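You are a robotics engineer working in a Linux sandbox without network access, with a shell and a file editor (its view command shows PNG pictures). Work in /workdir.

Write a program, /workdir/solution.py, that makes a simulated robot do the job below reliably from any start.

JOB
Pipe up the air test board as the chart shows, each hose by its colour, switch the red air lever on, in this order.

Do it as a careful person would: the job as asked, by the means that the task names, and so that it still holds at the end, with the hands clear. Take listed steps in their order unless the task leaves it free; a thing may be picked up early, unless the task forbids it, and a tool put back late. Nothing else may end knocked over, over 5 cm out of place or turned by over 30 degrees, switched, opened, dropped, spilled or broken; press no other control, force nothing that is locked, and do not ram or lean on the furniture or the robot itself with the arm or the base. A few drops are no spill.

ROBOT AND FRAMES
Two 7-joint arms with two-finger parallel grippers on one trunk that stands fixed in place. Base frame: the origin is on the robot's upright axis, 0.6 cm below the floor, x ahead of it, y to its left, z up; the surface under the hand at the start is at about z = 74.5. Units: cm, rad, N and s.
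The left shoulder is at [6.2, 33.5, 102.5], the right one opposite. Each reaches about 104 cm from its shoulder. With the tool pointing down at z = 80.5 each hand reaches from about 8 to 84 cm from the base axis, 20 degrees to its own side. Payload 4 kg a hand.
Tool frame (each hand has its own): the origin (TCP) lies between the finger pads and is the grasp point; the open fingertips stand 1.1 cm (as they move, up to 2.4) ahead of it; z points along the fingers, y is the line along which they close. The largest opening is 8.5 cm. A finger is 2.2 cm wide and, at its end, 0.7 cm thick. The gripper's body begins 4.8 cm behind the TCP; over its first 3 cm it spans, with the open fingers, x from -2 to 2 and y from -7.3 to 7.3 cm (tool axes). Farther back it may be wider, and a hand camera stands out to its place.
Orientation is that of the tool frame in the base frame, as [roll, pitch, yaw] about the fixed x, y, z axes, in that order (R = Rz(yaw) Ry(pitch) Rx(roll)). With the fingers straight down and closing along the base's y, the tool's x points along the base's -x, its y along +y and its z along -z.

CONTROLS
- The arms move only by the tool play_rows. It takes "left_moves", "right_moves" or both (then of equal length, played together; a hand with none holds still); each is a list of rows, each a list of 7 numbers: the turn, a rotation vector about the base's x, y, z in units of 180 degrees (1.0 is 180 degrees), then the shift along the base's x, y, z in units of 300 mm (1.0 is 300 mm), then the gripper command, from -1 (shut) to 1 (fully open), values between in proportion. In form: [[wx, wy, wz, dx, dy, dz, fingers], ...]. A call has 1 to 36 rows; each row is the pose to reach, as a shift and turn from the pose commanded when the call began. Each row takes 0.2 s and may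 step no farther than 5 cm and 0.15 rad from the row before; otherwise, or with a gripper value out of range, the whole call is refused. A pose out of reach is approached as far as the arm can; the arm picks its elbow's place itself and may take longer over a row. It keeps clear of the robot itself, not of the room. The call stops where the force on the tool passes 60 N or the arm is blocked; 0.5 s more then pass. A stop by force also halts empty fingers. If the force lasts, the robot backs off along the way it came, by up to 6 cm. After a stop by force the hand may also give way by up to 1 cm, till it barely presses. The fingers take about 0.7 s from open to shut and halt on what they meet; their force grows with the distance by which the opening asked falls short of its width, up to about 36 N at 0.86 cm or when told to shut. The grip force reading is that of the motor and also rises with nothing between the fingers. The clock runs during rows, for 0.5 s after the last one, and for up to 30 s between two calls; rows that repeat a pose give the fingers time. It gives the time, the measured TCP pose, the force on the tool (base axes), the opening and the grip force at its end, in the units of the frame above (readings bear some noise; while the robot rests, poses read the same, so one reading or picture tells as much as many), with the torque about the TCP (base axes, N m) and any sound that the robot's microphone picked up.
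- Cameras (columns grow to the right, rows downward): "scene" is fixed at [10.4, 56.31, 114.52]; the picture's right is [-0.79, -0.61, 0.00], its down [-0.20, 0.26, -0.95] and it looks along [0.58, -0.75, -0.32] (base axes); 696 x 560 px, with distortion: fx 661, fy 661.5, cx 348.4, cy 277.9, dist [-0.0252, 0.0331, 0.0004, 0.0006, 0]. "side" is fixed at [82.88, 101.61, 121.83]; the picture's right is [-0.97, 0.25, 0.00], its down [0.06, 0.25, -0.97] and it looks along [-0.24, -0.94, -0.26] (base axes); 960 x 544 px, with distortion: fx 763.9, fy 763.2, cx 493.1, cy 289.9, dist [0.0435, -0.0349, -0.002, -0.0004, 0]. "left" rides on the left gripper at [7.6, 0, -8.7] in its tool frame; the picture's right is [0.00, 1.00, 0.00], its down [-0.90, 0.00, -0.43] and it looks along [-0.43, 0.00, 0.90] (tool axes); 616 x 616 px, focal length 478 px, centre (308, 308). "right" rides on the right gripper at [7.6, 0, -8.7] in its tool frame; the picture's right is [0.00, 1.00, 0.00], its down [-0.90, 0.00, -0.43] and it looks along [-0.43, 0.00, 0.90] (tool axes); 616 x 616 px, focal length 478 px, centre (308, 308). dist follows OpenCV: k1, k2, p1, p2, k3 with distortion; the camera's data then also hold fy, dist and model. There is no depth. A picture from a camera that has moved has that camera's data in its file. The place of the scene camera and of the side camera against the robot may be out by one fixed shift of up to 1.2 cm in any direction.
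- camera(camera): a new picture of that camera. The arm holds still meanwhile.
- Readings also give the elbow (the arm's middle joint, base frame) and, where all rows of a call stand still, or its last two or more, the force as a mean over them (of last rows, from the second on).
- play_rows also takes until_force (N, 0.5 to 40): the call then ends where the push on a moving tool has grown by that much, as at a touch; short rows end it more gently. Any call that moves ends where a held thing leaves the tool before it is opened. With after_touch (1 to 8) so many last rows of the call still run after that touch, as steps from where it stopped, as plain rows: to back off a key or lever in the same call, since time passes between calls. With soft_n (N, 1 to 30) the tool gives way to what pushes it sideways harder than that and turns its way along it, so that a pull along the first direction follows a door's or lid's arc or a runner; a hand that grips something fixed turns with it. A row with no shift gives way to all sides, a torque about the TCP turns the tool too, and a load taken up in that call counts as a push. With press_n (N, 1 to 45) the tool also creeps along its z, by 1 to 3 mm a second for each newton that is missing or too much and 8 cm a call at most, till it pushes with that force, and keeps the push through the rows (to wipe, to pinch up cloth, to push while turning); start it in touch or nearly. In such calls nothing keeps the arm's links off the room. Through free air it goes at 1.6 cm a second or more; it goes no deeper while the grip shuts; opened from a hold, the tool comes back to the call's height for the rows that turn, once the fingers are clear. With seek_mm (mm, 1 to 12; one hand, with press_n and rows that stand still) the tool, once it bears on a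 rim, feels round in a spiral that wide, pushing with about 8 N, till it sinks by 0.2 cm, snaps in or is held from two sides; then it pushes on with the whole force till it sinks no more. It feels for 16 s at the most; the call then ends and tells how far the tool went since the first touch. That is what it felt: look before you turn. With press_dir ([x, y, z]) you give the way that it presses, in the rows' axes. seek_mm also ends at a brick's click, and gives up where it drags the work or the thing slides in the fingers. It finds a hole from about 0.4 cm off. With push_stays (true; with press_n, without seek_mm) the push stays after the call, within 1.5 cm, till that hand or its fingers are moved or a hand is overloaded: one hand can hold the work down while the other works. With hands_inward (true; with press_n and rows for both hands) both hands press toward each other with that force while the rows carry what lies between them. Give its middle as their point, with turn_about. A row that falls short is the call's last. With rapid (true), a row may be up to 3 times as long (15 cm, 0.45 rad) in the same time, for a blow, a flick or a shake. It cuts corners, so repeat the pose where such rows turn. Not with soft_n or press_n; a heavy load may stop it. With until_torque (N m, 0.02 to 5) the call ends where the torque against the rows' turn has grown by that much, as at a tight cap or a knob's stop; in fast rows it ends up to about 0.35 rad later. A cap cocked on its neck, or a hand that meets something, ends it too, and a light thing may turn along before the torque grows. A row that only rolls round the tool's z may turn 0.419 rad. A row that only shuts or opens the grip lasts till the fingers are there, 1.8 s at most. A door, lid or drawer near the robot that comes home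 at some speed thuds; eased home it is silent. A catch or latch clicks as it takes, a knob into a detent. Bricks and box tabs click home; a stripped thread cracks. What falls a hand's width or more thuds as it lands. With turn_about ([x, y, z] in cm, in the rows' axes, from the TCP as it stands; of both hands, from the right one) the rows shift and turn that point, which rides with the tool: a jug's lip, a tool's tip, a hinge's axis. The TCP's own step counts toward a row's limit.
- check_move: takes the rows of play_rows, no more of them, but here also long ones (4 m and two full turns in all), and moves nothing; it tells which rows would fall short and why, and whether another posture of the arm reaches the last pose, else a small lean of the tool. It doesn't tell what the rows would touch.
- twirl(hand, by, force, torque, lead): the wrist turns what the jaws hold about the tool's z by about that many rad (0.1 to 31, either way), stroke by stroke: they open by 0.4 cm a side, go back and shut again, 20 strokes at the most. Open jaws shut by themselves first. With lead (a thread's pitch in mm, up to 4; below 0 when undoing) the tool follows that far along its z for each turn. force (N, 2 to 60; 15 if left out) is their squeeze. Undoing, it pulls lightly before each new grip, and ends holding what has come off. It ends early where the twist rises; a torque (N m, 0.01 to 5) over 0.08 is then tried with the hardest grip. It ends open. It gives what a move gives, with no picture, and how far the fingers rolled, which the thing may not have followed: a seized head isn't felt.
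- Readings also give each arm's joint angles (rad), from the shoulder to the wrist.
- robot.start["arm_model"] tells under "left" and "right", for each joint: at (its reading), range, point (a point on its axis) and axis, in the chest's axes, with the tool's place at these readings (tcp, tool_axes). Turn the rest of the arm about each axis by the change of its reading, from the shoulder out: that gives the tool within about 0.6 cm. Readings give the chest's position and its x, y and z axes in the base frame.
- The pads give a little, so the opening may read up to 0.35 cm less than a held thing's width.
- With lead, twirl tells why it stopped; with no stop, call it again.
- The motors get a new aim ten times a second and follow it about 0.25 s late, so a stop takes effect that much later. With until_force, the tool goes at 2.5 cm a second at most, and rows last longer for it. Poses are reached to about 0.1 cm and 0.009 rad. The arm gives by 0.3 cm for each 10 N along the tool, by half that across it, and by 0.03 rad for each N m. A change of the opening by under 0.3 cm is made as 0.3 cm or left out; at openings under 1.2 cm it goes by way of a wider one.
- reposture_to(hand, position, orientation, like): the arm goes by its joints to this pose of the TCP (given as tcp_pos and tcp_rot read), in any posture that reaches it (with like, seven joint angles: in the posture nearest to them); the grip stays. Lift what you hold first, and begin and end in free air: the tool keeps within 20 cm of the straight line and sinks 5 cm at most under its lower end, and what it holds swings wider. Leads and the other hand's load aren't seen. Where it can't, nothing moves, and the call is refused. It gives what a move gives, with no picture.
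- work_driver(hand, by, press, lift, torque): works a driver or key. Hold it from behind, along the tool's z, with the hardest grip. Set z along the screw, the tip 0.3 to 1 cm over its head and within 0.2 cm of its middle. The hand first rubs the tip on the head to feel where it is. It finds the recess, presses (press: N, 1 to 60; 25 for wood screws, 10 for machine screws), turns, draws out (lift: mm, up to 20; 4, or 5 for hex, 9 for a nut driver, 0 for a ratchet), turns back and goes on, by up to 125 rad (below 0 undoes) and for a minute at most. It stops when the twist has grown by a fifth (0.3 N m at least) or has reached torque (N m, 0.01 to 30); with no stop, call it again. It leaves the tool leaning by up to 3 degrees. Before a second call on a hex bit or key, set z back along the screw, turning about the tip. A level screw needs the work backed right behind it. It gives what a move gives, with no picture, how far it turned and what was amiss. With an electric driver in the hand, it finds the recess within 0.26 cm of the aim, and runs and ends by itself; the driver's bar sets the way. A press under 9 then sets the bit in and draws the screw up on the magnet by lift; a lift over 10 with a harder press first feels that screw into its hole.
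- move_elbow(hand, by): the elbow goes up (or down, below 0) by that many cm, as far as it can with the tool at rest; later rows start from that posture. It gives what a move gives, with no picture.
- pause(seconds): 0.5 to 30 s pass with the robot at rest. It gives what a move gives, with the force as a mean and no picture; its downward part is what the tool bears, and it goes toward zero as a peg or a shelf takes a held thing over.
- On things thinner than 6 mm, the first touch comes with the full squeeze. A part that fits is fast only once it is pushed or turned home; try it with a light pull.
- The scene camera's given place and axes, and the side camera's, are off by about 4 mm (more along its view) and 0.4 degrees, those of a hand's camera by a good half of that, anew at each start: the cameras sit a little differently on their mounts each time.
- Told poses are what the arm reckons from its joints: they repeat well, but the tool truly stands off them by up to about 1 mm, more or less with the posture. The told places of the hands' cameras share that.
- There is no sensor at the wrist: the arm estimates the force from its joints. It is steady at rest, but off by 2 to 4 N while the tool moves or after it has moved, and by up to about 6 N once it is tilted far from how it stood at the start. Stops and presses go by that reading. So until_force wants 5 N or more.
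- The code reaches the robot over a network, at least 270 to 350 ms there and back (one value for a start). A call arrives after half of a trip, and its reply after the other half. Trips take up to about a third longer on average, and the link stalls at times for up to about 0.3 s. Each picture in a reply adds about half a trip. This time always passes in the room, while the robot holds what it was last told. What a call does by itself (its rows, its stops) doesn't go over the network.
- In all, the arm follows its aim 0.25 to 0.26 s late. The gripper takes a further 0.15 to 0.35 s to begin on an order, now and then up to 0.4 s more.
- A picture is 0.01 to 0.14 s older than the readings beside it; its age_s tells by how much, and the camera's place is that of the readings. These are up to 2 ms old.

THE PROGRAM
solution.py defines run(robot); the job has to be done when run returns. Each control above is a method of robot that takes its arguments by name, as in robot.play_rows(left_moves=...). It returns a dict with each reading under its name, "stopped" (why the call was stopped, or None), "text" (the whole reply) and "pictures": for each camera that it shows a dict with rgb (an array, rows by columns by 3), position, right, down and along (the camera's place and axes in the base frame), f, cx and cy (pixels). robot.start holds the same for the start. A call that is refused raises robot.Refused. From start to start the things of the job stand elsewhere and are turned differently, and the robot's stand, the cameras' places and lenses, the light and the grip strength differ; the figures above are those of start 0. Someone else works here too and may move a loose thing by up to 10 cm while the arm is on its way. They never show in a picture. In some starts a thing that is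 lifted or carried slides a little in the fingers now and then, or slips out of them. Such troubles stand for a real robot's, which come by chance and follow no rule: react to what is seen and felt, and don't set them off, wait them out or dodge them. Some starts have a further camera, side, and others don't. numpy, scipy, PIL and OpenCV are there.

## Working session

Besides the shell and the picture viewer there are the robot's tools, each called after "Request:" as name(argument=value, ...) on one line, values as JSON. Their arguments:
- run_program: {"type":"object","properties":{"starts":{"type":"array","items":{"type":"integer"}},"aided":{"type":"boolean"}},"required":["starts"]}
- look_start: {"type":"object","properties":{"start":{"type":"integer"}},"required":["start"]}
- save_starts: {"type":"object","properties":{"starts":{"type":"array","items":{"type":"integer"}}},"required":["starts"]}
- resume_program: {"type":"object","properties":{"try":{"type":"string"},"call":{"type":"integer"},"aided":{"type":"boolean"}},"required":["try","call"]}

Start 0 reads:
t: 0.0
left_tcp_pos: [45.12, 9.04, 107.71]
left_tcp_rot: [-3.142, 0.002, -3.14]
left_contact_force: [0.0, 0.0, 0.0]
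left_wrist_torque: [0.0, 0.0, 0.0]
left_opening: 8.52
left_finger_force: 0.0
left_joint angles: [0.305, 0.38, -0.374, 1.311, 0.138, 1.473, 2.473]
left_elbow: [20.89, 28.9, 141.61]
right_tcp_pos: [40.32, -22.04, 113.31]
right_tcp_rot: [-3.141, 0.001, -3.141]
right_contact_force: [0.0, 0.0, 0.0]
right_wrist_torque: [0.0, 0.0, 0.0]
right_opening: 8.52
right_finger_force: 0.1
right_joint angles: [-0.309, 0.164, -0.738, 1.447, 0.11, 1.573, 2.719]
right_elbow: [11.91, -35.61, 144.08]
chest position: [-0.0, 0.01, 102.48]
chest axes: [[1.0, 0.0004, 0.0], [-0.0004, 1.0, 0.0], [0.0, 0.0, 1.0]]
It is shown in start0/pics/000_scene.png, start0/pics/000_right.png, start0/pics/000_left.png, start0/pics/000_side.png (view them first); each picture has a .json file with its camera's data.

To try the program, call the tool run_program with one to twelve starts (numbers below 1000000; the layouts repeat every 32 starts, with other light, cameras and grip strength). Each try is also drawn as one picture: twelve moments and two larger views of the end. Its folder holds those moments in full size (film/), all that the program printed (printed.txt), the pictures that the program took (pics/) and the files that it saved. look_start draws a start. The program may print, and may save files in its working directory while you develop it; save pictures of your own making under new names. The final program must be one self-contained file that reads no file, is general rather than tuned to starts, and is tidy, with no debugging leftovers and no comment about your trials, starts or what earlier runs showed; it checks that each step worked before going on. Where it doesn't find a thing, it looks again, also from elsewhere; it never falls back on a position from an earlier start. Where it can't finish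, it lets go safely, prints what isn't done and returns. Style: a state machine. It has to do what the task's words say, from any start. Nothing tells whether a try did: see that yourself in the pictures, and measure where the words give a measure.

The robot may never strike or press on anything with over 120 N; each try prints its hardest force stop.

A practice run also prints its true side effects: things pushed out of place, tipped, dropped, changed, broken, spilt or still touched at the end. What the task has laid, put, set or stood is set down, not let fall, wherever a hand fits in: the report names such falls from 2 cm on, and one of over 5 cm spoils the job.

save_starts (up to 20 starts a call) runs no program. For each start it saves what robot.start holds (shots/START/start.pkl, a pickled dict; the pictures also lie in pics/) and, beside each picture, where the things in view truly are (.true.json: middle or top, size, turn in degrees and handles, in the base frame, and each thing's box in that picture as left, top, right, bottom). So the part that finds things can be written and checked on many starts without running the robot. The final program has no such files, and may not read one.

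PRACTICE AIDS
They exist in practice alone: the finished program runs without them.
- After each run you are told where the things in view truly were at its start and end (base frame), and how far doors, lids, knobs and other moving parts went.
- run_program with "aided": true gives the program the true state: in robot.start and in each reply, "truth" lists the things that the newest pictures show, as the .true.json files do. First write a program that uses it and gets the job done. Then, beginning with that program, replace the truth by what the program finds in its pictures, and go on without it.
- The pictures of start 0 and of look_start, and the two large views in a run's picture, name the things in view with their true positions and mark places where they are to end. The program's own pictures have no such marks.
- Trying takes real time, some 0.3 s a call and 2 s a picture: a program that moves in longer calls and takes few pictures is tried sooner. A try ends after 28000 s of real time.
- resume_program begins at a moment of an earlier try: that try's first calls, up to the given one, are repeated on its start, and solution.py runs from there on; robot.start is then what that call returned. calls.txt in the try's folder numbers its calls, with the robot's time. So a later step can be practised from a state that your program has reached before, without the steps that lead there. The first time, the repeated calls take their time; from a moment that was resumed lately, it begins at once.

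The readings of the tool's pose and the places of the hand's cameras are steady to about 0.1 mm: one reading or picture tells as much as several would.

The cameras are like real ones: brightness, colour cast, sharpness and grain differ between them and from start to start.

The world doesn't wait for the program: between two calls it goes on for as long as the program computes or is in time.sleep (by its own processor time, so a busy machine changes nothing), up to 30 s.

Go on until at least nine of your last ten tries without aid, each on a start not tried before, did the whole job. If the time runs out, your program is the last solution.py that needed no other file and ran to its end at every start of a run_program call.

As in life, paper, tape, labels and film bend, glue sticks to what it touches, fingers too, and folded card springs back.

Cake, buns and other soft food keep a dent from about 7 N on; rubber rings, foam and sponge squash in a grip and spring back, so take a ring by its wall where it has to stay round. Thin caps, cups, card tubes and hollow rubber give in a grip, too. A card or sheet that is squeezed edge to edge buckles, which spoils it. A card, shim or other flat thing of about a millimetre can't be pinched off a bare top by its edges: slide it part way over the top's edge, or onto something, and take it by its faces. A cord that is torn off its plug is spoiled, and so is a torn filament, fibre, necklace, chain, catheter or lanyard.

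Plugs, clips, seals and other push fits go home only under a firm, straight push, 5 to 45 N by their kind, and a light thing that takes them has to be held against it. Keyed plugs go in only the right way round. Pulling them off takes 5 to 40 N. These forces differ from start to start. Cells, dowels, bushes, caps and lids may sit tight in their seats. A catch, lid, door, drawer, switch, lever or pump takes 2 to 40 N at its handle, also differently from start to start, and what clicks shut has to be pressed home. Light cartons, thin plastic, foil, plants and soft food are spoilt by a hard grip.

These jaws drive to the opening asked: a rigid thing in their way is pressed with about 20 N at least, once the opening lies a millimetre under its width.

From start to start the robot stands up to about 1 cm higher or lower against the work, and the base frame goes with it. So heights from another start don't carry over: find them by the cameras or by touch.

```bash
cd /workdir; ls -laR . | head -50; cat start0/pics/*.json; nproc; free -g; python3 -V
```

```text
.:
total 16
drwxr-xr-x  4 agent agent 4096 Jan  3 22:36 .
drwxr-xr-x 22 root  root  4096 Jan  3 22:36 ..
drwxr-xr-x  2 agent agent 4096 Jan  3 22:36 pics
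drwxr-xr-x  3 agent agent 4096 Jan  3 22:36 start0

./pics:
total 8
drwxr-xr-x 2 agent agent 4096 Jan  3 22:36 .
drwxr-xr-x 4 agent agent 4096 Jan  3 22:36 ..

./start0:
total 12
drwxr-xr-x 3 agent agent 4096 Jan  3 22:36 .
drwxr-xr-x 4 agent agent 4096 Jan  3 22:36 ..
drwxr-xr-x 2 agent agent 4096 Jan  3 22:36 pics

./start0/pics:
total 2084
drwxr-xr-x 2 agent agent   4096 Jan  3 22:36 .
drwxr-xr-x 3 agent agent   4096 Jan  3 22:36 ..
-rw-r--r-- 1 agent agent    194 Jan  1  1970 000_left.json
-rw-r--r-- 1 agent agent 386801 Jan  1  1970 000_left.png
-rw-r--r-- 1 agent agent    195 Jan  1  1970 000_right.json
-rw-r--r-- 1 agent agent 436416 Jan  1  1970 000_right.png
-rw-r--r-- 1 agent agent    274 Jan  1  1970 000_scene.json
-rw-r--r-- 1 agent agent 530626 Jan  1  1970 000_scene.png
-rw-r--r-- 1 agent agent    275 Jan  1  1970 000_side.json
-rw-r--r-- 1 agent agent 745807 Jan  1  1970 000_side.png
{"position": [37.52, 9.16, 116.36], "right": [-0.0021, 1.0, -0.0018], "down": [0.9014, 0.0025, 0.4331], "along": [0.4331, -0.0007, -0.9014], "f": 477.9, "cx": 308.0, "cy": 308.0, "age_s": 0.034}{"position": [32.68, -22.01, 121.98], "right": [-0.0011, 1.0, -0.0002], "down": [0.9013, 0.0011, 0.4331], "along": [0.4331, 0.0003, -0.9013], "f": 477.9, "cx": 308.0, "cy": 308.0, "age_s": 0.038}{"position": [10.4, 56.31, 114.52], "right": [-0.7915, -0.6111, 0.0], "down": [-0.1972, 0.2554, -0.9465], "along": [0.5784, -0.7492, -0.3227], "f": 661.0, "cx": 348.4, "cy": 277.9, "fy": 661.5, "dist": [-0.0252, 0.0331, 0.0004, 0.0006, 0], "model": "radial", "age_s": 0.041}{"position": [82.88, 101.61, 121.83], "right": [-0.9683, 0.2497, 0.0], "down": [0.0644, 0.2498, -0.9661], "along": [-0.2413, -0.9355, -0.258], "f": 763.9, "cx": 493.1, "cy": 289.9, "fy": 763.2, "dist": [0.0435, -0.0349, -0.002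, -0.0004, 0], "model": "radial", "age_s": 0.033}2
               total        used        free      shared  buff/cache   available
Mem:               3           0           3           0           0           3
Swap:              0           0           0
Python 3.13.15
```

View /workdir/start0/pics/000_scene.png

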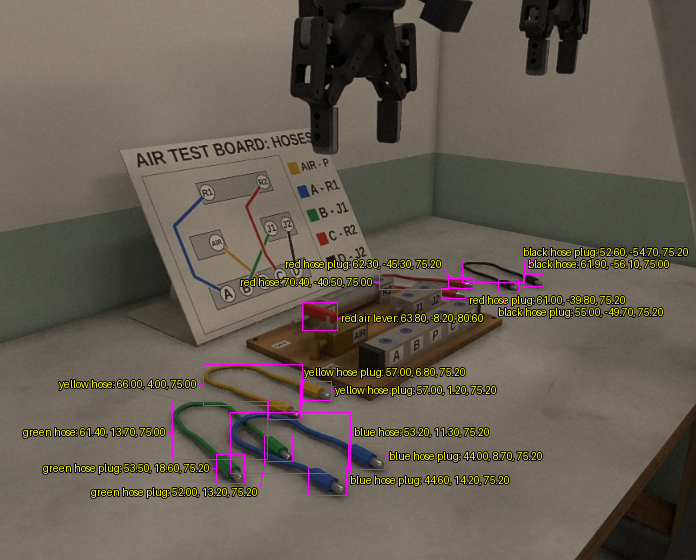

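View /workdir/start0/pics/000_right.png

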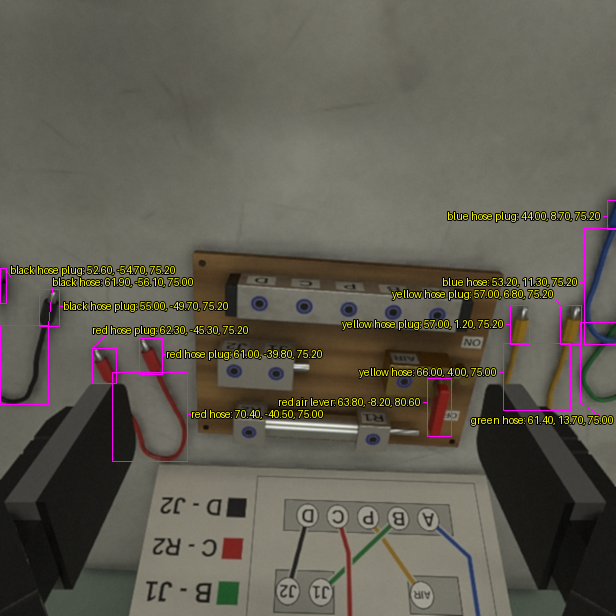

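View /workdir/start0/pics/000_left.png

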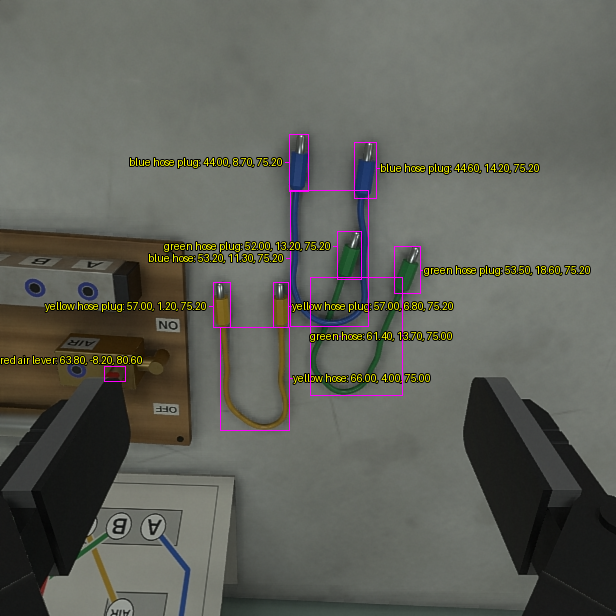

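View /workdir/start0/pics/000_side.png

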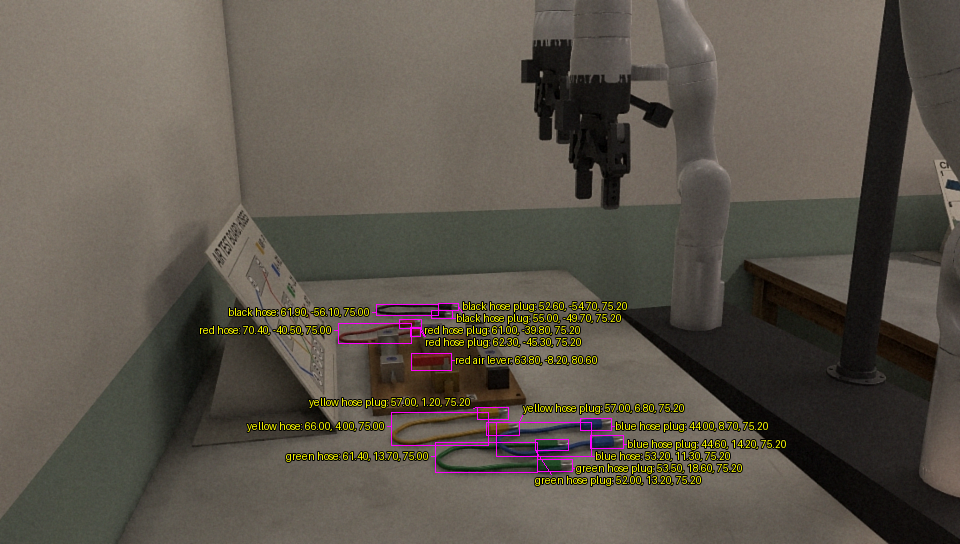

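Request:
save_starts(starts=[0,1,2,3,4,5,6,7,8,9,10,11,12,13,14,15,16,17,18,19])

```text
shots/0: start.pkl, pics/000_scene.true.json, pics/000_right.true.json, pics/000_left.true.json, pics/000_side.true.json
shots/1: start.pkl, pics/000_scene.true.json, pics/000_right.true.json, pics/000_left.true.json, pics/000_side.true.json
shots/2: start.pkl, pics/000_scene.true.json, pics/000_right.true.json, pics/000_left.true.json, pics/000_side.true.json
shots/3: start.pkl, pics/000_scene.true.json, pics/000_right.true.json, pics/000_left.true.json, pics/000_side.true.json
shots/4: start.pkl, pics/000_scene.true.json, pics/000_right.true.json, pics/000_left.true.json, pics/000_side.true.json
shots/5: start.pkl, pics/000_scene.true.json, pics/000_right.true.json, pics/000_left.true.json, pics/000_side.true.json
shots/6: start.pkl, pics/000_scene.true.json, pics/000_right.true.json, pics/000_left.true.json, pics/000_side.true.json
shots/7: start.pkl, pics/000_scene.true.json, pics/000_right.true.json, pics/000_left.true.json, pics/000_side.true.json
shots/8: start.pkl, pics/000_scene.true.json, pics/000_right.true.json, pics/000_left.true.json, pics/000_side.true.json
shots/9: start.pkl, pics/000_scene.true.json, pics/000_right.true.json, pics/000_left.true.json, pics/000_side.true.json
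shots/10: start.pkl, pics/000_scene.true.json, pics/000_right.true.json, pics/000_left.true.json, pics/000_side.true.json
shots/11: start.pkl, pics/000_scene.true.json, pics/000_right.true.json, pics/000_left.true.json, pics/000_side.true.json
shots/12: start.pkl, pics/000_scene.true.json, pics/000_right.true.json, pics/000_left.true.json, pics/000_side.true.json
shots/13: start.pkl, pics/000_scene.true.json, pics/000_right.true.json, pics/000_left.true.json, pics/000_side.true.json
shots/14: start.pkl, pics/000_scene.true.json, pics/000_right.true.json, pics/000_left.true.json, pics/000_side.true.json
shots/15: start.pkl, pics/000_scene.true.json, pics/000_right.true.json, pics/000_left.true.json, pics/000_side.true.json
shots/16: start.pkl, pics/000_scene.true.json, pics/000_right.true.json, pics/000_left.true.json, pics/000_side.true.json
shots/17: start.pkl, pics/000_scene.true.json, pics/000_right.true.json, pics/000_left.true.json, pics/000_side.true.json
shots/18: start.pkl, pics/000_scene.true.json, pics/000_right.true.json, pics/000_left.true.json, pics/000_side.true.json
shots/19: start.pkl, pics/000_scene.true.json, pics/000_right.true.json, pics/000_left.true.json, pics/000_side.true.json
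```

```bash
cd /workdir; ls shots/0 shots/0/pics; cat shots/0/pics/000_scene.true.json; python3 -c "
import pickle
d=pickle.load(open('shots/0/start.pkl','rb'))
for k,v in d.items():
    if k=='pictures':
        for c,p in v.items(): print(c,{a:(b if a!='rgb' else b.shape) for a,b in p.items()})
    else: print(k,':',v)
"; pip list 2>/dev/null
```

```text
shots/0:
pics
start.pkl

shots/0/pics:
000_left.json
000_left.png
000_left.true.json
000_right.json
000_right.png
000_right.true.json
000_scene.json
000_scene.png
000_scene.true.json
000_side.json
000_side.png
000_side.true.json
{"time_s": 0.0, "things": [{"name": "yellow hose", "centre": [66.0, 4.0, 75.0], "corners": [[71.2, 2.8, 74.9], [71.4, 6.2, 74.9], [59.1, 6.8, 75.2], [59.1, 1.2, 75.2]], "top_z": 75.3, "box": [203, 364, 302, 405]}, {"name": "yellow hose plug", "centre": [57.0, 6.8, 75.2], "size": [1.5, 1.5, 4.4], "yaw": -90.0, "tilt": 90, "foot_top_z": [74.3, 76.2], "box": [268, 399, 300, 419]}, {"name": "yellow hose plug", "centre": [57.0, 1.2, 75.2], "size": [1.5, 1.5, 4.4], "yaw": -90.0, "tilt": 90, "foot_top_z": [74.3, 76.2], "box": [300, 381, 331, 400]}, {"name": "blue hose", "centre": [53.2, 11.3, 75.2], "corners": [[58.0, 9.4, 75.5], [58.1, 13.9, 75.5], [46.7, 14.0, 75.2], [46.1, 8.4, 75.2]], "top_z": 75.6, "box": [230, 412, 350, 473]}, {"name": "blue hose plug", "centre": [44.6, 14.2, 75.2], "size": [1.5, 1.5, 4.4], "yaw": -96.0, "tilt": 90, "foot_top_z": [74.3, 76.2], "box": [308, 467, 346, 495]}, {"name": "blue hose plug", "centre": [44.0, 8.7, 75.2], "size": [1.5, 1.5, 4.4], "yaw": -96.0, "tilt": 90, "foot_top_z": [74.3, 76.2], "box": [348, 443, 385, 469]}, {"name": "green hose", "centre": [61.4, 13.7, 75.0], "corners": [[67.1, 14.3, 74.9], [55.5, 18.1, 75.2], [54.1, 12.7, 75.2], [65.1, 10.4, 74.9]],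 "top_z": 75.3, "box": [172, 401, 267, 459]}, {"name": "green hose plug", "centre": [53.5, 18.6, 75.2], "size": [1.5, 1.5, 4.4], "yaw": -105.0, "tilt": 90, "foot_top_z": [74.3, 76.2], "box": [216, 454, 244, 483]}, {"name": "green hose plug", "centre": [52.0, 13.2, 75.2], "size": [1.5, 1.5, 4.4], "yaw": -105.0, "tilt": 90, "foot_top_z": [74.3, 76.2], "box": [264, 435, 292, 461]}, {"name": "red hose", "centre": [70.4, -40.5, 75.0], "corners": [[75.8, -42.1, 74.9], [75.2, -38.1, 74.9], [63.0, -39.3, 75.2], [64.3, -44.8, 75.2]], "top_z": 75.3, "box": [379, 273, 448, 289]}, {"name": "red hose plug", "centre": [61.0, -39.8, 75.2], "size": [1.5, 1.5, 4.4], "yaw": -77.0, "tilt": 90, "foot_top_z": [74.3, 76.2], "box": [441, 288, 465, 298]}, {"name": "red hose plug", "centre": [62.3, -45.3, 75.2], "size": [1.5, 1.5, 4.4], "yaw": -77.0, "tilt": 90, "foot_top_z": [74.3, 76.2], "box": [448, 278, 473, 288]}, {"name": "black hose", "centre": [61.9, -56.1, 75.0], "corners": [[67.5, -56.5, 74.9], [56.9, -50.6, 75.2], [54.5, -55.7, 75.2], [64.9, -59.9, 74.9]], "top_z": 75.3, "box": [462, 261, 524, 282]}, {"name": "black hose plug", "centre": [55.0, -49.7, 75.2], "size": [1.5, 1.5, 4.4], "yaw": -116.0, "tilt": 90, "foot_top_z": [74.3, 76.2], "box": [498, 279, 518, 291]}, {"name": "black hose plug", "centre": [52.6, -54.7, 75.2], "size": [1.5, 1.5, 4.4], "yaw": -116.0, "tilt": 90, "foot_top_z": [74.3, 76.2], "box": [523, 274, 543, 286]}, {"name": "red air lever", "centre": [63.8, -8.2, 80.6], "handles": [[65.7, -8.3, 80.8]], "moves": "turns", "axis": [0.0, 0.0, 1.0], "pivot": [62.1, -8.1, 79.2], "now": 0.0, "shut_open": [0.0, 90.0], "box": [302, 302, 337, 330]}]}stopped : None
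text : t: 0.0
left_tcp_pos: [45.12, 9.04, 107.71]
left_tcp_rot: [-3.142, 0.002, -3.14]
left_contact_force: [0.0, 0.0, 0.0]
left_wrist_torque: [0.0, 0.0, 0.0]
left_opening: 8.52
left_finger_force: 0.0
left_joint angles: [0.305, 0.38, -0.374, 1.311, 0.138, 1.473, 2.473]
left_elbow: [20.89, 28.9, 141.61]
right_tcp_pos: [40.32, -22.04, 113.31]
right_tcp_rot: [-3.141, 0.001, -3.141]
right_contact_force: [0.0, 0.0, 0.0]
right_wrist_torque: [0.0, 0.0, 0.0]
right_opening: 8.52
right_finger_force: 0.1
right_joint angles: [-0.309, 0.164, -0.738, 1.447, 0.11, 1.573, 2.719]
right_elbow: [11.91, -35.61, 144.08]
chest position: [-0.0, 0.01, 102.48]
chest axes: [[1.0, 0.0004, 0.0], [-0.0004, 1.0, 0.0], [0.0, 0.0, 1.0]]
t : 0.0
left_tcp_pos : [45.12, 9.04, 107.71]
left_tcp_rot : [-3.142, 0.002, -3.14]
left_contact_force : [0.0, 0.0, 0.0]
left_wrist_torque : [0.0, 0.0, 0.0]
left_opening : 8.52
left_finger_force : 0.0
left_joint angles : [0.305, 0.38, -0.374, 1.311, 0.138, 1.473, 2.473]
left_elbow : [20.89, 28.9, 141.61]
right_tcp_pos : [40.32, -22.04, 113.31]
right_tcp_rot : [-3.141, 0.001, -3.141]
right_contact_force : [0.0, 0.0, 0.0]
right_wrist_torque : [0.0, 0.0, 0.0]
right_opening : 8.52
right_finger_force : 0.1
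right_joint angles : [-0.309, 0.164, -0.738, 1.447, 0.11, 1.573, 2.719]
right_elbow : [11.91, -35.61, 144.08]
chest position : [-0.0, 0.01, 102.48]
chest axes : [[1.0, 0.0004, 0.0], [-0.0004, 1.0, 0.0], [0.0, 0.0, 1.0]]
scene {'position': array([ 10.4 ,  56.31, 114.52]), 'right': array([-0.7915, -0.6111,  0.    ]), 'down': array([-0.1972,  0.2554, -0.9465]), 'along': array([ 0.5784, -0.7492, -0.3227]), 'f': 661.0, 'cx': 348.4, 'cy': 277.9, 'fy': 661.5, 'dist': array([-0.0252,  0.0331,  0.0004,  0.0006,  0.    ]), 'model': 'radial', 'age_s': 0.041, 'rgb': (560, 696, 3)}
right {'position': array([ 32.68, -22.01, 121.98]), 'right': array([-1.1e-03,  1.0e+00, -2.0e-04]), 'down': array([0.9013, 0.0011, 0.4331]), 'along': array([ 4.331e-01,  3.000e-04, -9.013e-01]), 'f': 477.9, 'cx': 308.0, 'cy': 308.0, 'age_s': 0.038, 'rgb': (616, 616, 3)}
left {'position': array([ 37.52,   9.16, 116.36]), 'right': array([-0.0021,  1.    , -0.0018]), 'down': array([0.9014, 0.0025, 0.4331]), 'along': array([ 4.331e-01, -7.000e-04, -9.014e-01]), 'f': 477.9, 'cx': 308.0, 'cy': 308.0, 'age_s': 0.034, 'rgb': (616, 616, 3)}
side {'position': array([ 82.88, 101.61, 121.83]), 'right': array([-0.9683,  0.2497,  0.    ]), 'down': array([ 0.0644,  0.2498, -0.9661]), 'along': array([-0.2413, -0.9355, -0.258 ]), 'f': 763.9, 'cx': 493.1, 'cy': 289.9, 'fy': 763.2, 'dist': array([ 0.0435, -0.0349, -0.002 , -0.0004,  0.    ]), 'model': 'radial', 'age_s': 0.033, 'rgb': (544, 960, 3)}
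arm_model : {'left': {'at': [0.30491, 0.38118, -0.37315, 1.31144, 0.13718, 1.47219, 2.47331], 'range': [[-3.05433, 3.05433], [-2.19911, 2.19911], [-3.05433, 3.05433], [0.03491, 2.53073], [-3.05433, 3.05433], [-2.04204, 2.04204], [-3.05433, 3.05433]], 'point': [[6.0, 33.0, -12.84], [6.16, 33.51, 0.0], [13.82, 31.77, 19.53], [20.9, 28.92, 39.14], [36.82, 15.59, 37.21], [45.09, 9.06, 36.18], [45.11, 9.03, 19.44]], 'axis': [[0.0, 0.0, -1.0], [0.3002, 0.9539, 0.0], [0.3549, -0.1117, 0.9282], [0.6023, 0.7867, -0.1356], [0.7821, -0.6155, -0.0969], [0.6185, 0.7858, 0.0004], [0.0014, -0.0006, -1.0]], 'slides': [False, False, False, False, False, False, False], 'tcp': [45.13, 9.02, 5.23], 'tool_axes': [[-1.0, -0.0015, -0.0014], [-0.0015, 1.0, -0.0006], [0.0014, -0.0006, -1.0]]}, 'right': {'at': [-0.3084, 0.16336, -0.7388, 1.44601, 0.10961, 1.57272, 2.71852], 'range': [[-3.05433, 3.05433], [-2.19911, 2.19911], [-3.05433, 3.05433], [0.03491, 2.53073], [-3.05433, 3.05433], [-2.04204, 2.04204], [-3.05433, 3.05433]], 'point': [[6.0, -33.0, -12.84], [5.84, -33.51, 0.0], [8.9, -35.16, 20.76], [11.91, -35.62, 41.59], [30.65, -26.48, 41.73], [40.3, -22.11, 41.76], [40.31, -22.08, 25.02]], 'axis': [[0.0, 0.0, 1.0], [0.3035, 0.9528, 0.0], [-0.155, 0.0494, -0.9867], [-0.4087, 0.9061, 0.1096], [-0.9117, -0.4109, -0.0034], [-0.4109, 0.9117, 0.0002], [-0.0013, -0.0008, 1.0]], 'slides': [False, False, False, False, False, False, False], 'tcp': [40.33, -22.07, 10.81], 'tool_axes': [[-1.0, -0.0004, -0.0013], [-0.0004, 1.0, 0.0008], [0.0013, 0.0008, -1.0]]}}
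```

```bash
cd /workdir; cat > lib_dev.py <<'E'
import pickle, json, glob, numpy as np, cv2
def load(s): return pickle.load(open(f'/workdir/shots/{s}/start.pkl','rb'))
def truth(s):
    out={}
    for f in glob.glob(f'/workdir/shots/{s}/pics/*.true.json'):
        for t in json.load(open(f))['things']:
            out[(t['name'],tuple(t['centre']))]=t
    return [out[k] for k in sorted(out)]
def mont(ims,cols,path):
    h=max(i.shape[0] for i in ims); w=max(i.shape[1] for i in ims)
    rows=(len(ims)+cols-1)//cols
    M=np.zeros((rows*h,cols*w,3),np.uint8)
    for k,i in enumerate(ims):
        if i.ndim==2: i=np.dstack([i]*3)
        M[k//cols*h:k//cols*h+i.shape[0],k%cols*w:k%cols*w+i.shape[1]]=i
    cv2.imwrite(path,M[...,::-1])
E
mkdir -p v; python3 -c "
from lib_dev import *
import scipy; print(scipy.__version__, cv2.__version__, np.__version__)
for a in (0,6,12):
  mont([load(s)['pictures']['scene']['rgb'] for s in range(a+1,a+7)],3,f'v/scene{a}.png')
  mont([load(s)['pictures']['right']['rgb'] for s in range(a+1,a+7)],3,f'v/right{a}.png')
for s in range(20):
  d=load(s); print(s,d['left_tcp_pos'],d['right_tcp_pos'],d['left_tcp_rot'],d['chest position'],list(d['pictures']),d['pictures']['scene']['position'],d['pictures']['left']['f'],d['pictures']['left']['rgb'].shape)
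"
```

```text
1.16.1 4.12.0 2.3.5
0 [45.12, 9.04, 107.71] [40.32, -22.04, 113.31] [-3.142, 0.002, -3.14] [-0.0, 0.01, 102.48] ['scene', 'right', 'left', 'side'] [ 10.4   56.31 114.52] 477.9 (616, 616, 3)
1 [36.77, 7.95, 115.74] [40.23, -22.35, 110.63] [3.141, 0.0, 3.142] [0.01, 0.0, 102.5] ['scene', 'right', 'left', 'side'] [ 24.71  69.23 140.35] 477.9 (616, 616, 3)
2 [41.01, 20.88, 111.97] [50.1, -21.03, 105.71] [-3.142, 0.0, -3.142] [0.02, -0.0, 102.46] ['scene', 'right', 'left', 'side'] [ 18.26 -69.59 118.5 ] 477.9 (616, 616, 3)
3 [41.12, 20.54, 114.53] [36.65, -8.46, 115.51] [-3.139, 0.0, -3.14] [0.01, 0.01, 102.48] ['scene', 'right', 'left', 'side'] [  9.24  59.89 142.47] 477.9 (616, 616, 3)
4 [45.64, 6.04, 115.57] [48.21, -47.32, 106.26] [-3.142, 0.002, -3.14] [-0.01, 0.0, 102.47] ['scene', 'right', 'left', 'side'] [ -8.42 -72.65 124.56] 477.9 (616, 616, 3)
5 [43.78, 14.05, 113.38] [40.25, -22.22, 111.65] [-3.142, 0.0, 3.141] [-0.0, -0.0, 102.49] ['scene', 'right', 'left', 'side'] [ 36.64  68.1  148.56] 477.9 (616, 616, 3)
6 [44.86, 9.75, 110.26] [48.48, -24.52, 106.47] [-3.142, 0.0, 3.14] [-0.0, -0.0, 102.48] ['scene', 'right', 'left', 'side'] [ 13.95  61.84 139.81] 477.9 (616, 616, 3)
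7 [42.22, 18.21, 109.12] [43.0, -16.21, 112.12] [-3.141, 0.0, 3.14] [0.0, -0.0, 102.46] ['scene', 'right', 'left', 'side'] [ 13.28 -60.28 148.32] 477.9 (616, 616, 3)
8 [41.79, 19.2, 115.68] [43.03, -16.32, 106.96] [3.14, 0.0, -3.14] [-0.01, -0.0, 102.47] ['scene', 'right', 'left', 'side'] [ 23.63  62.5  157.58] 477.9 (616, 616, 3)
9 [42.44, 17.65, 111.95] [41.94, -18.83, 110.82] [-3.141, 0.0, 3.14] [0.0, -0.0, 102.5] ['scene', 'right', 'left', 'side'] [ 50.89 -61.41 162.56] 477.9 (616, 616, 3)
10 [42.25, 18.19, 112.26] [43.5, -14.81, 111.5] [3.141, 0.002, 3.141] [-0.01, -0.01, 102.47] ['scene', 'right', 'left', 'side'] [ 16.93 -66.05 153.75] 477.9 (616, 616, 3)
11 [41.15, 35.54, 107.92] [45.16, -8.75, 108.85] [-3.141, 0.002, -3.142] [0.01, -0.01, 102.49] ['scene', 'right', 'left', 'side'] [ -3.86  68.97 121.93] 477.9 (616, 616, 3)
12 [42.2, 18.06, 114.44] [42.83, -16.49, 105.92] [-3.141, 0.002, 3.141] [-0.0, -0.01, 102.46] ['scene', 'right', 'left', 'side'] [ 20.54  63.15 138.41] 477.9 (616, 616, 3)
13 [41.97, 18.85, 109.06] [41.32, -19.99, 111.68] [-3.14, 0.002, -3.141] [0.0, 0.0, 102.47] ['scene', 'right', 'left', 'side'] [ 19.18  73.03 109.29] 477.9 (616, 616, 3)
14 [41.72, 19.41, 108.3] [36.66, -8.51, 114.76] [-3.14, -0.002, -3.138] [-0.0, 0.0, 102.48] ['scene', 'right', 'left', 'side'] [ 42.88  75.64 148.25] 477.9 (616, 616, 3)
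15 [44.97, 30.62, 106.95] [36.71, -8.31, 113.85] [3.141, 0.002, -3.14] [0.01, 0.01, 102.48] ['scene', 'right', 'left', 'side'] [ 46.25 -52.6  157.63] 477.9 (616, 616, 3)
16 [39.89, 22.88, 113.98] [45.2, -8.58, 111.65] [3.142, 0.0, -3.14] [-0.02, -0.01, 102.48] ['scene', 'right', 'left', 'side'] [ -8.64 124.65 194.49] 477.9 (616, 616, 3)
17 [47.84, 25.85, 107.01] [42.87, -16.6, 106.9] [-3.141, 0.001, -3.141] [-0.01, 0.01, 102.49] ['scene', 'right', 'left', 'side'] [ 17.87  76.39 122.34] 477.9 (616, 616, 3)
18 [41.66, 19.32, 108.6] [42.08, -18.5, 113.44] [3.142, 0.0, 3.14] [0.01, -0.01, 102.48] ['scene', 'right', 'left', 'side'] [ 55.01  50.81 172.15] 477.9 (616, 616, 3)
19 [38.46, 25.13, 112.19] [43.4, -14.99, 108.63] [-3.142, 0.0, 3.142] [0.01, 0.02, 102.47] ['scene', 'right', 'left', 'side'] [ -7.33  68.26 111.9 ] 477.9 (616, 616, 3)
```

View /workdir/v/scene0.png

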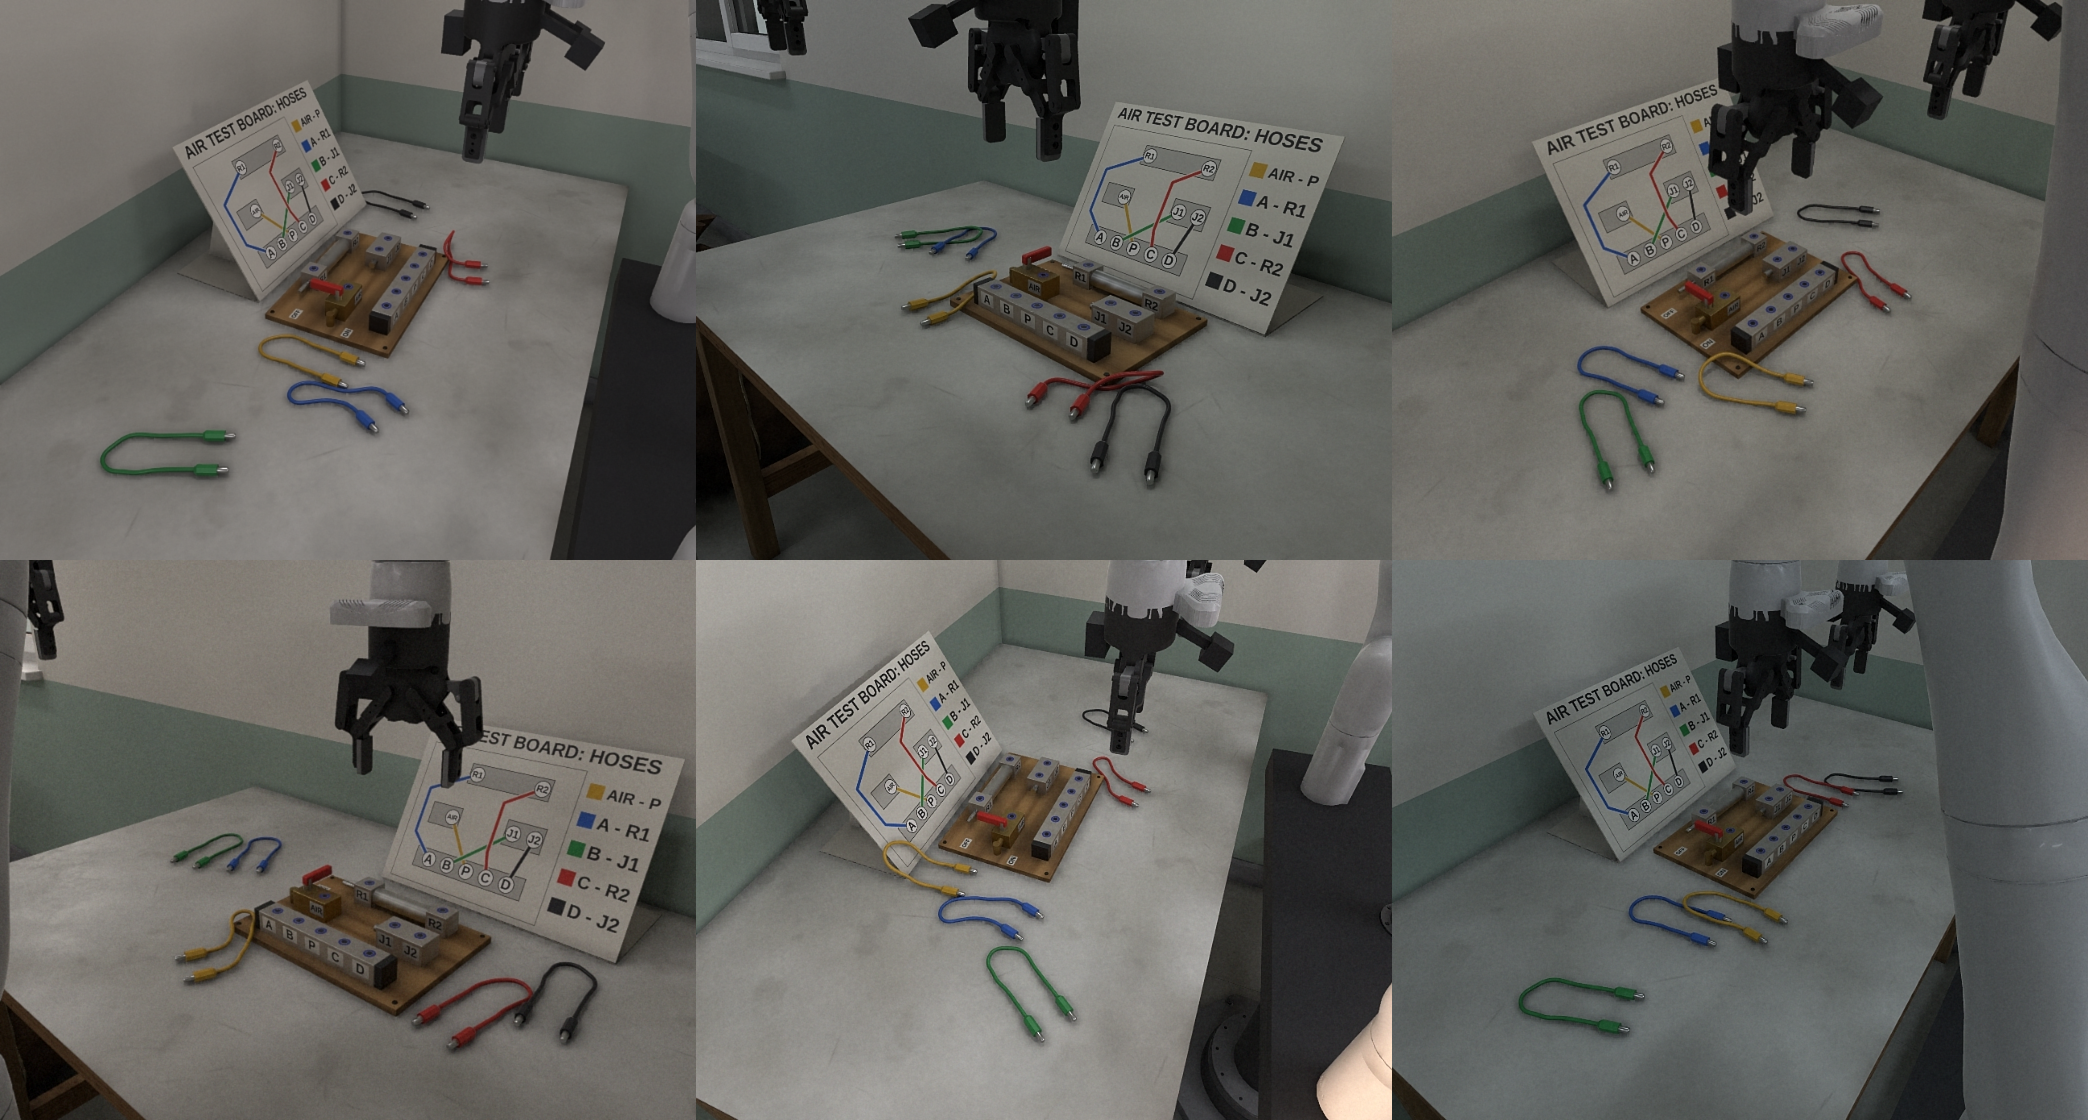

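View /workdir/v/right0.png

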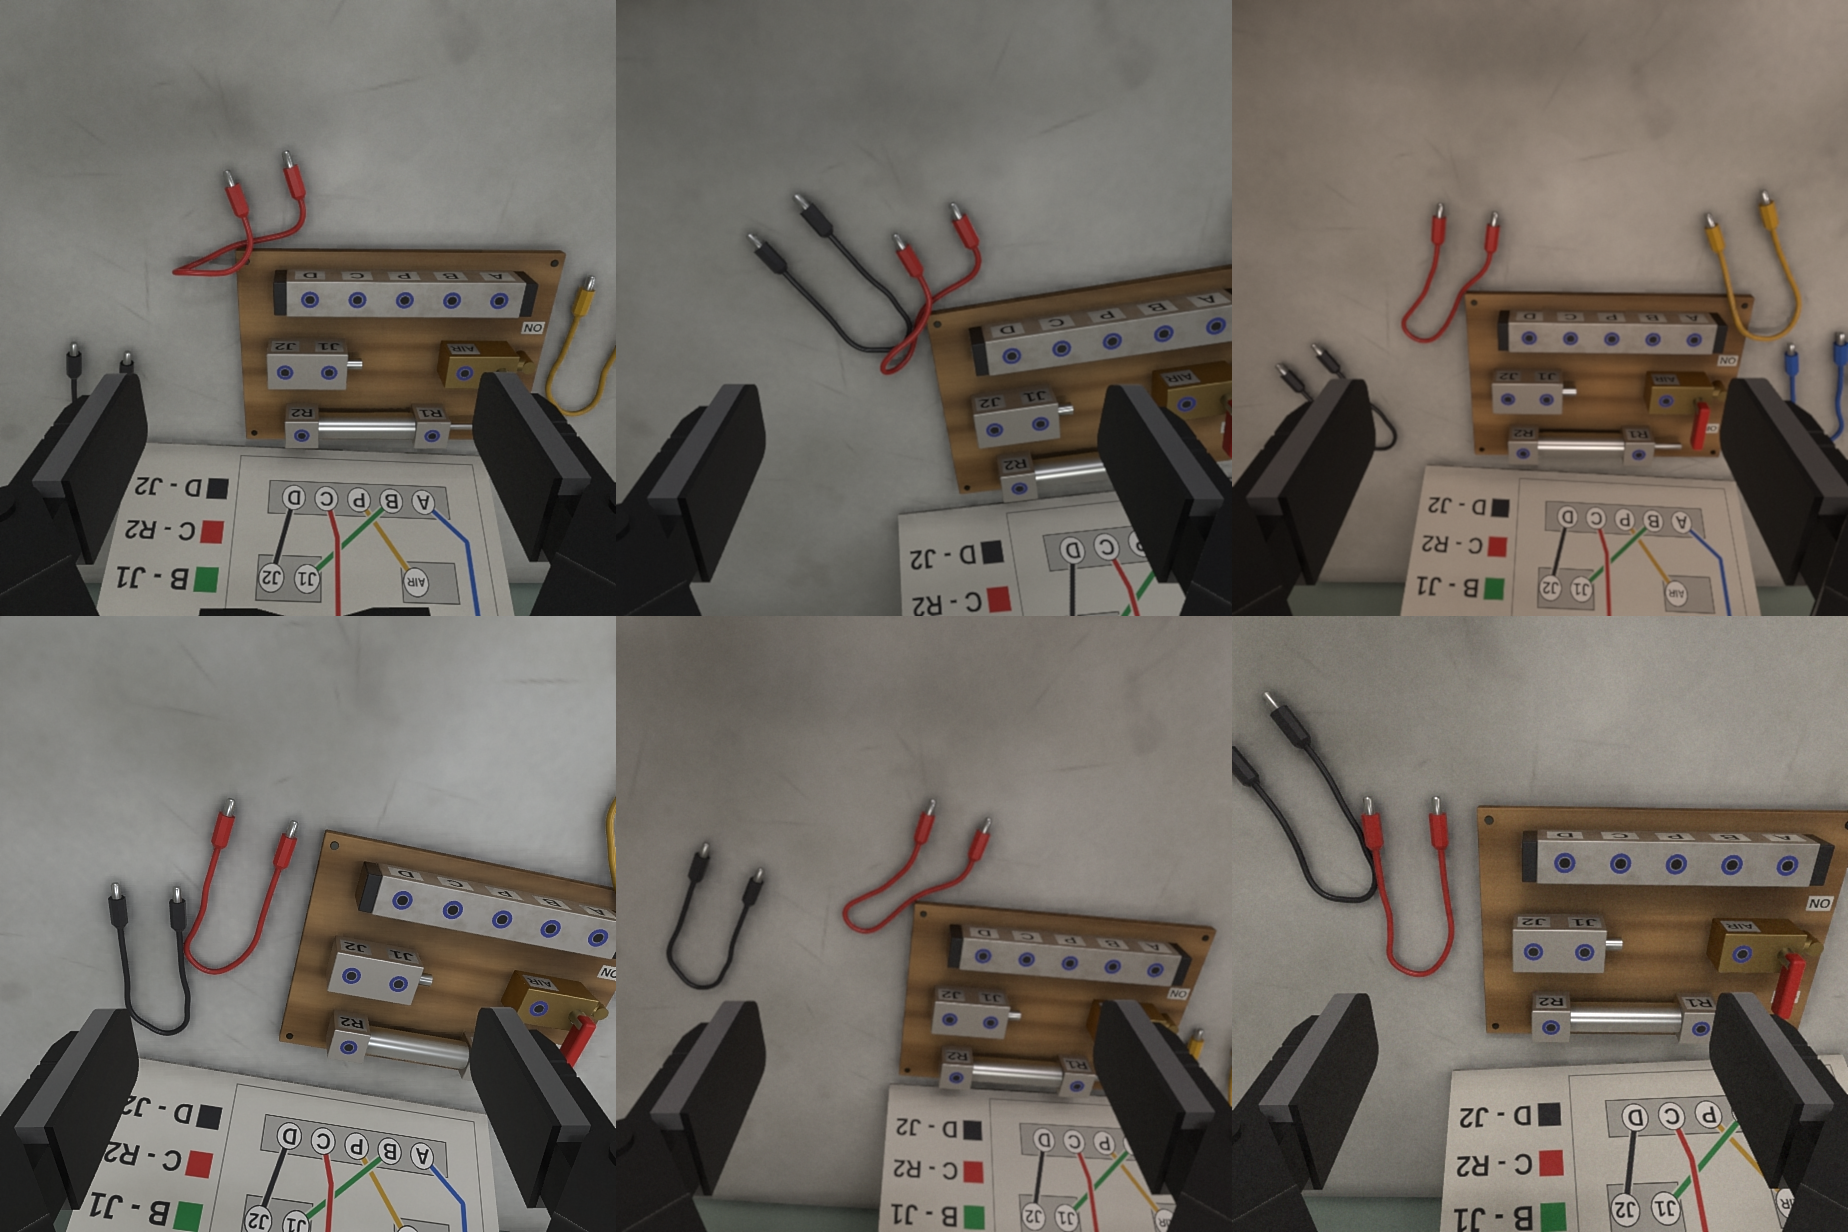

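Request:
save_starts(starts=[20,21,22,23,24,25,26,27,28,29,30,31])

```text
shots/20: start.pkl, pics/000_scene.true.json, pics/000_right.true.json, pics/000_left.true.json, pics/000_side.true.json
shots/21: start.pkl, pics/000_scene.true.json, pics/000_right.true.json, pics/000_left.true.json, pics/000_side.true.json
shots/22: start.pkl, pics/000_scene.true.json, pics/000_right.true.json, pics/000_left.true.json, pics/000_side.true.json
shots/23: start.pkl, pics/000_scene.true.json, pics/000_right.true.json, pics/000_left.true.json, pics/000_side.true.json
shots/24: start.pkl, pics/000_scene.true.json, pics/000_right.true.json, pics/000_left.true.json, pics/000_side.true.json
shots/25: start.pkl, pics/000_scene.true.json, pics/000_right.true.json, pics/000_left.true.json, pics/000_side.true.json
shots/26: start.pkl, pics/000_scene.true.json, pics/000_right.true.json, pics/000_left.true.json, pics/000_side.true.json
shots/27: start.pkl, pics/000_scene.true.json, pics/000_right.true.json, pics/000_left.true.json, pics/000_side.true.json
shots/28: start.pkl, pics/000_scene.true.json, pics/000_right.true.json, pics/000_left.true.json, pics/000_side.true.json
shots/29: start.pkl, pics/000_scene.true.json, pics/000_right.true.json, pics/000_left.true.json, pics/000_side.true.json
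shots/30: start.pkl, pics/000_scene.true.json, pics/000_right.true.json, pics/000_left.true.json, pics/000_side.true.json
shots/31: start.pkl, pics/000_scene.true.json, pics/000_right.true.json, pics/000_left.true.json, pics/000_side.true.json
```

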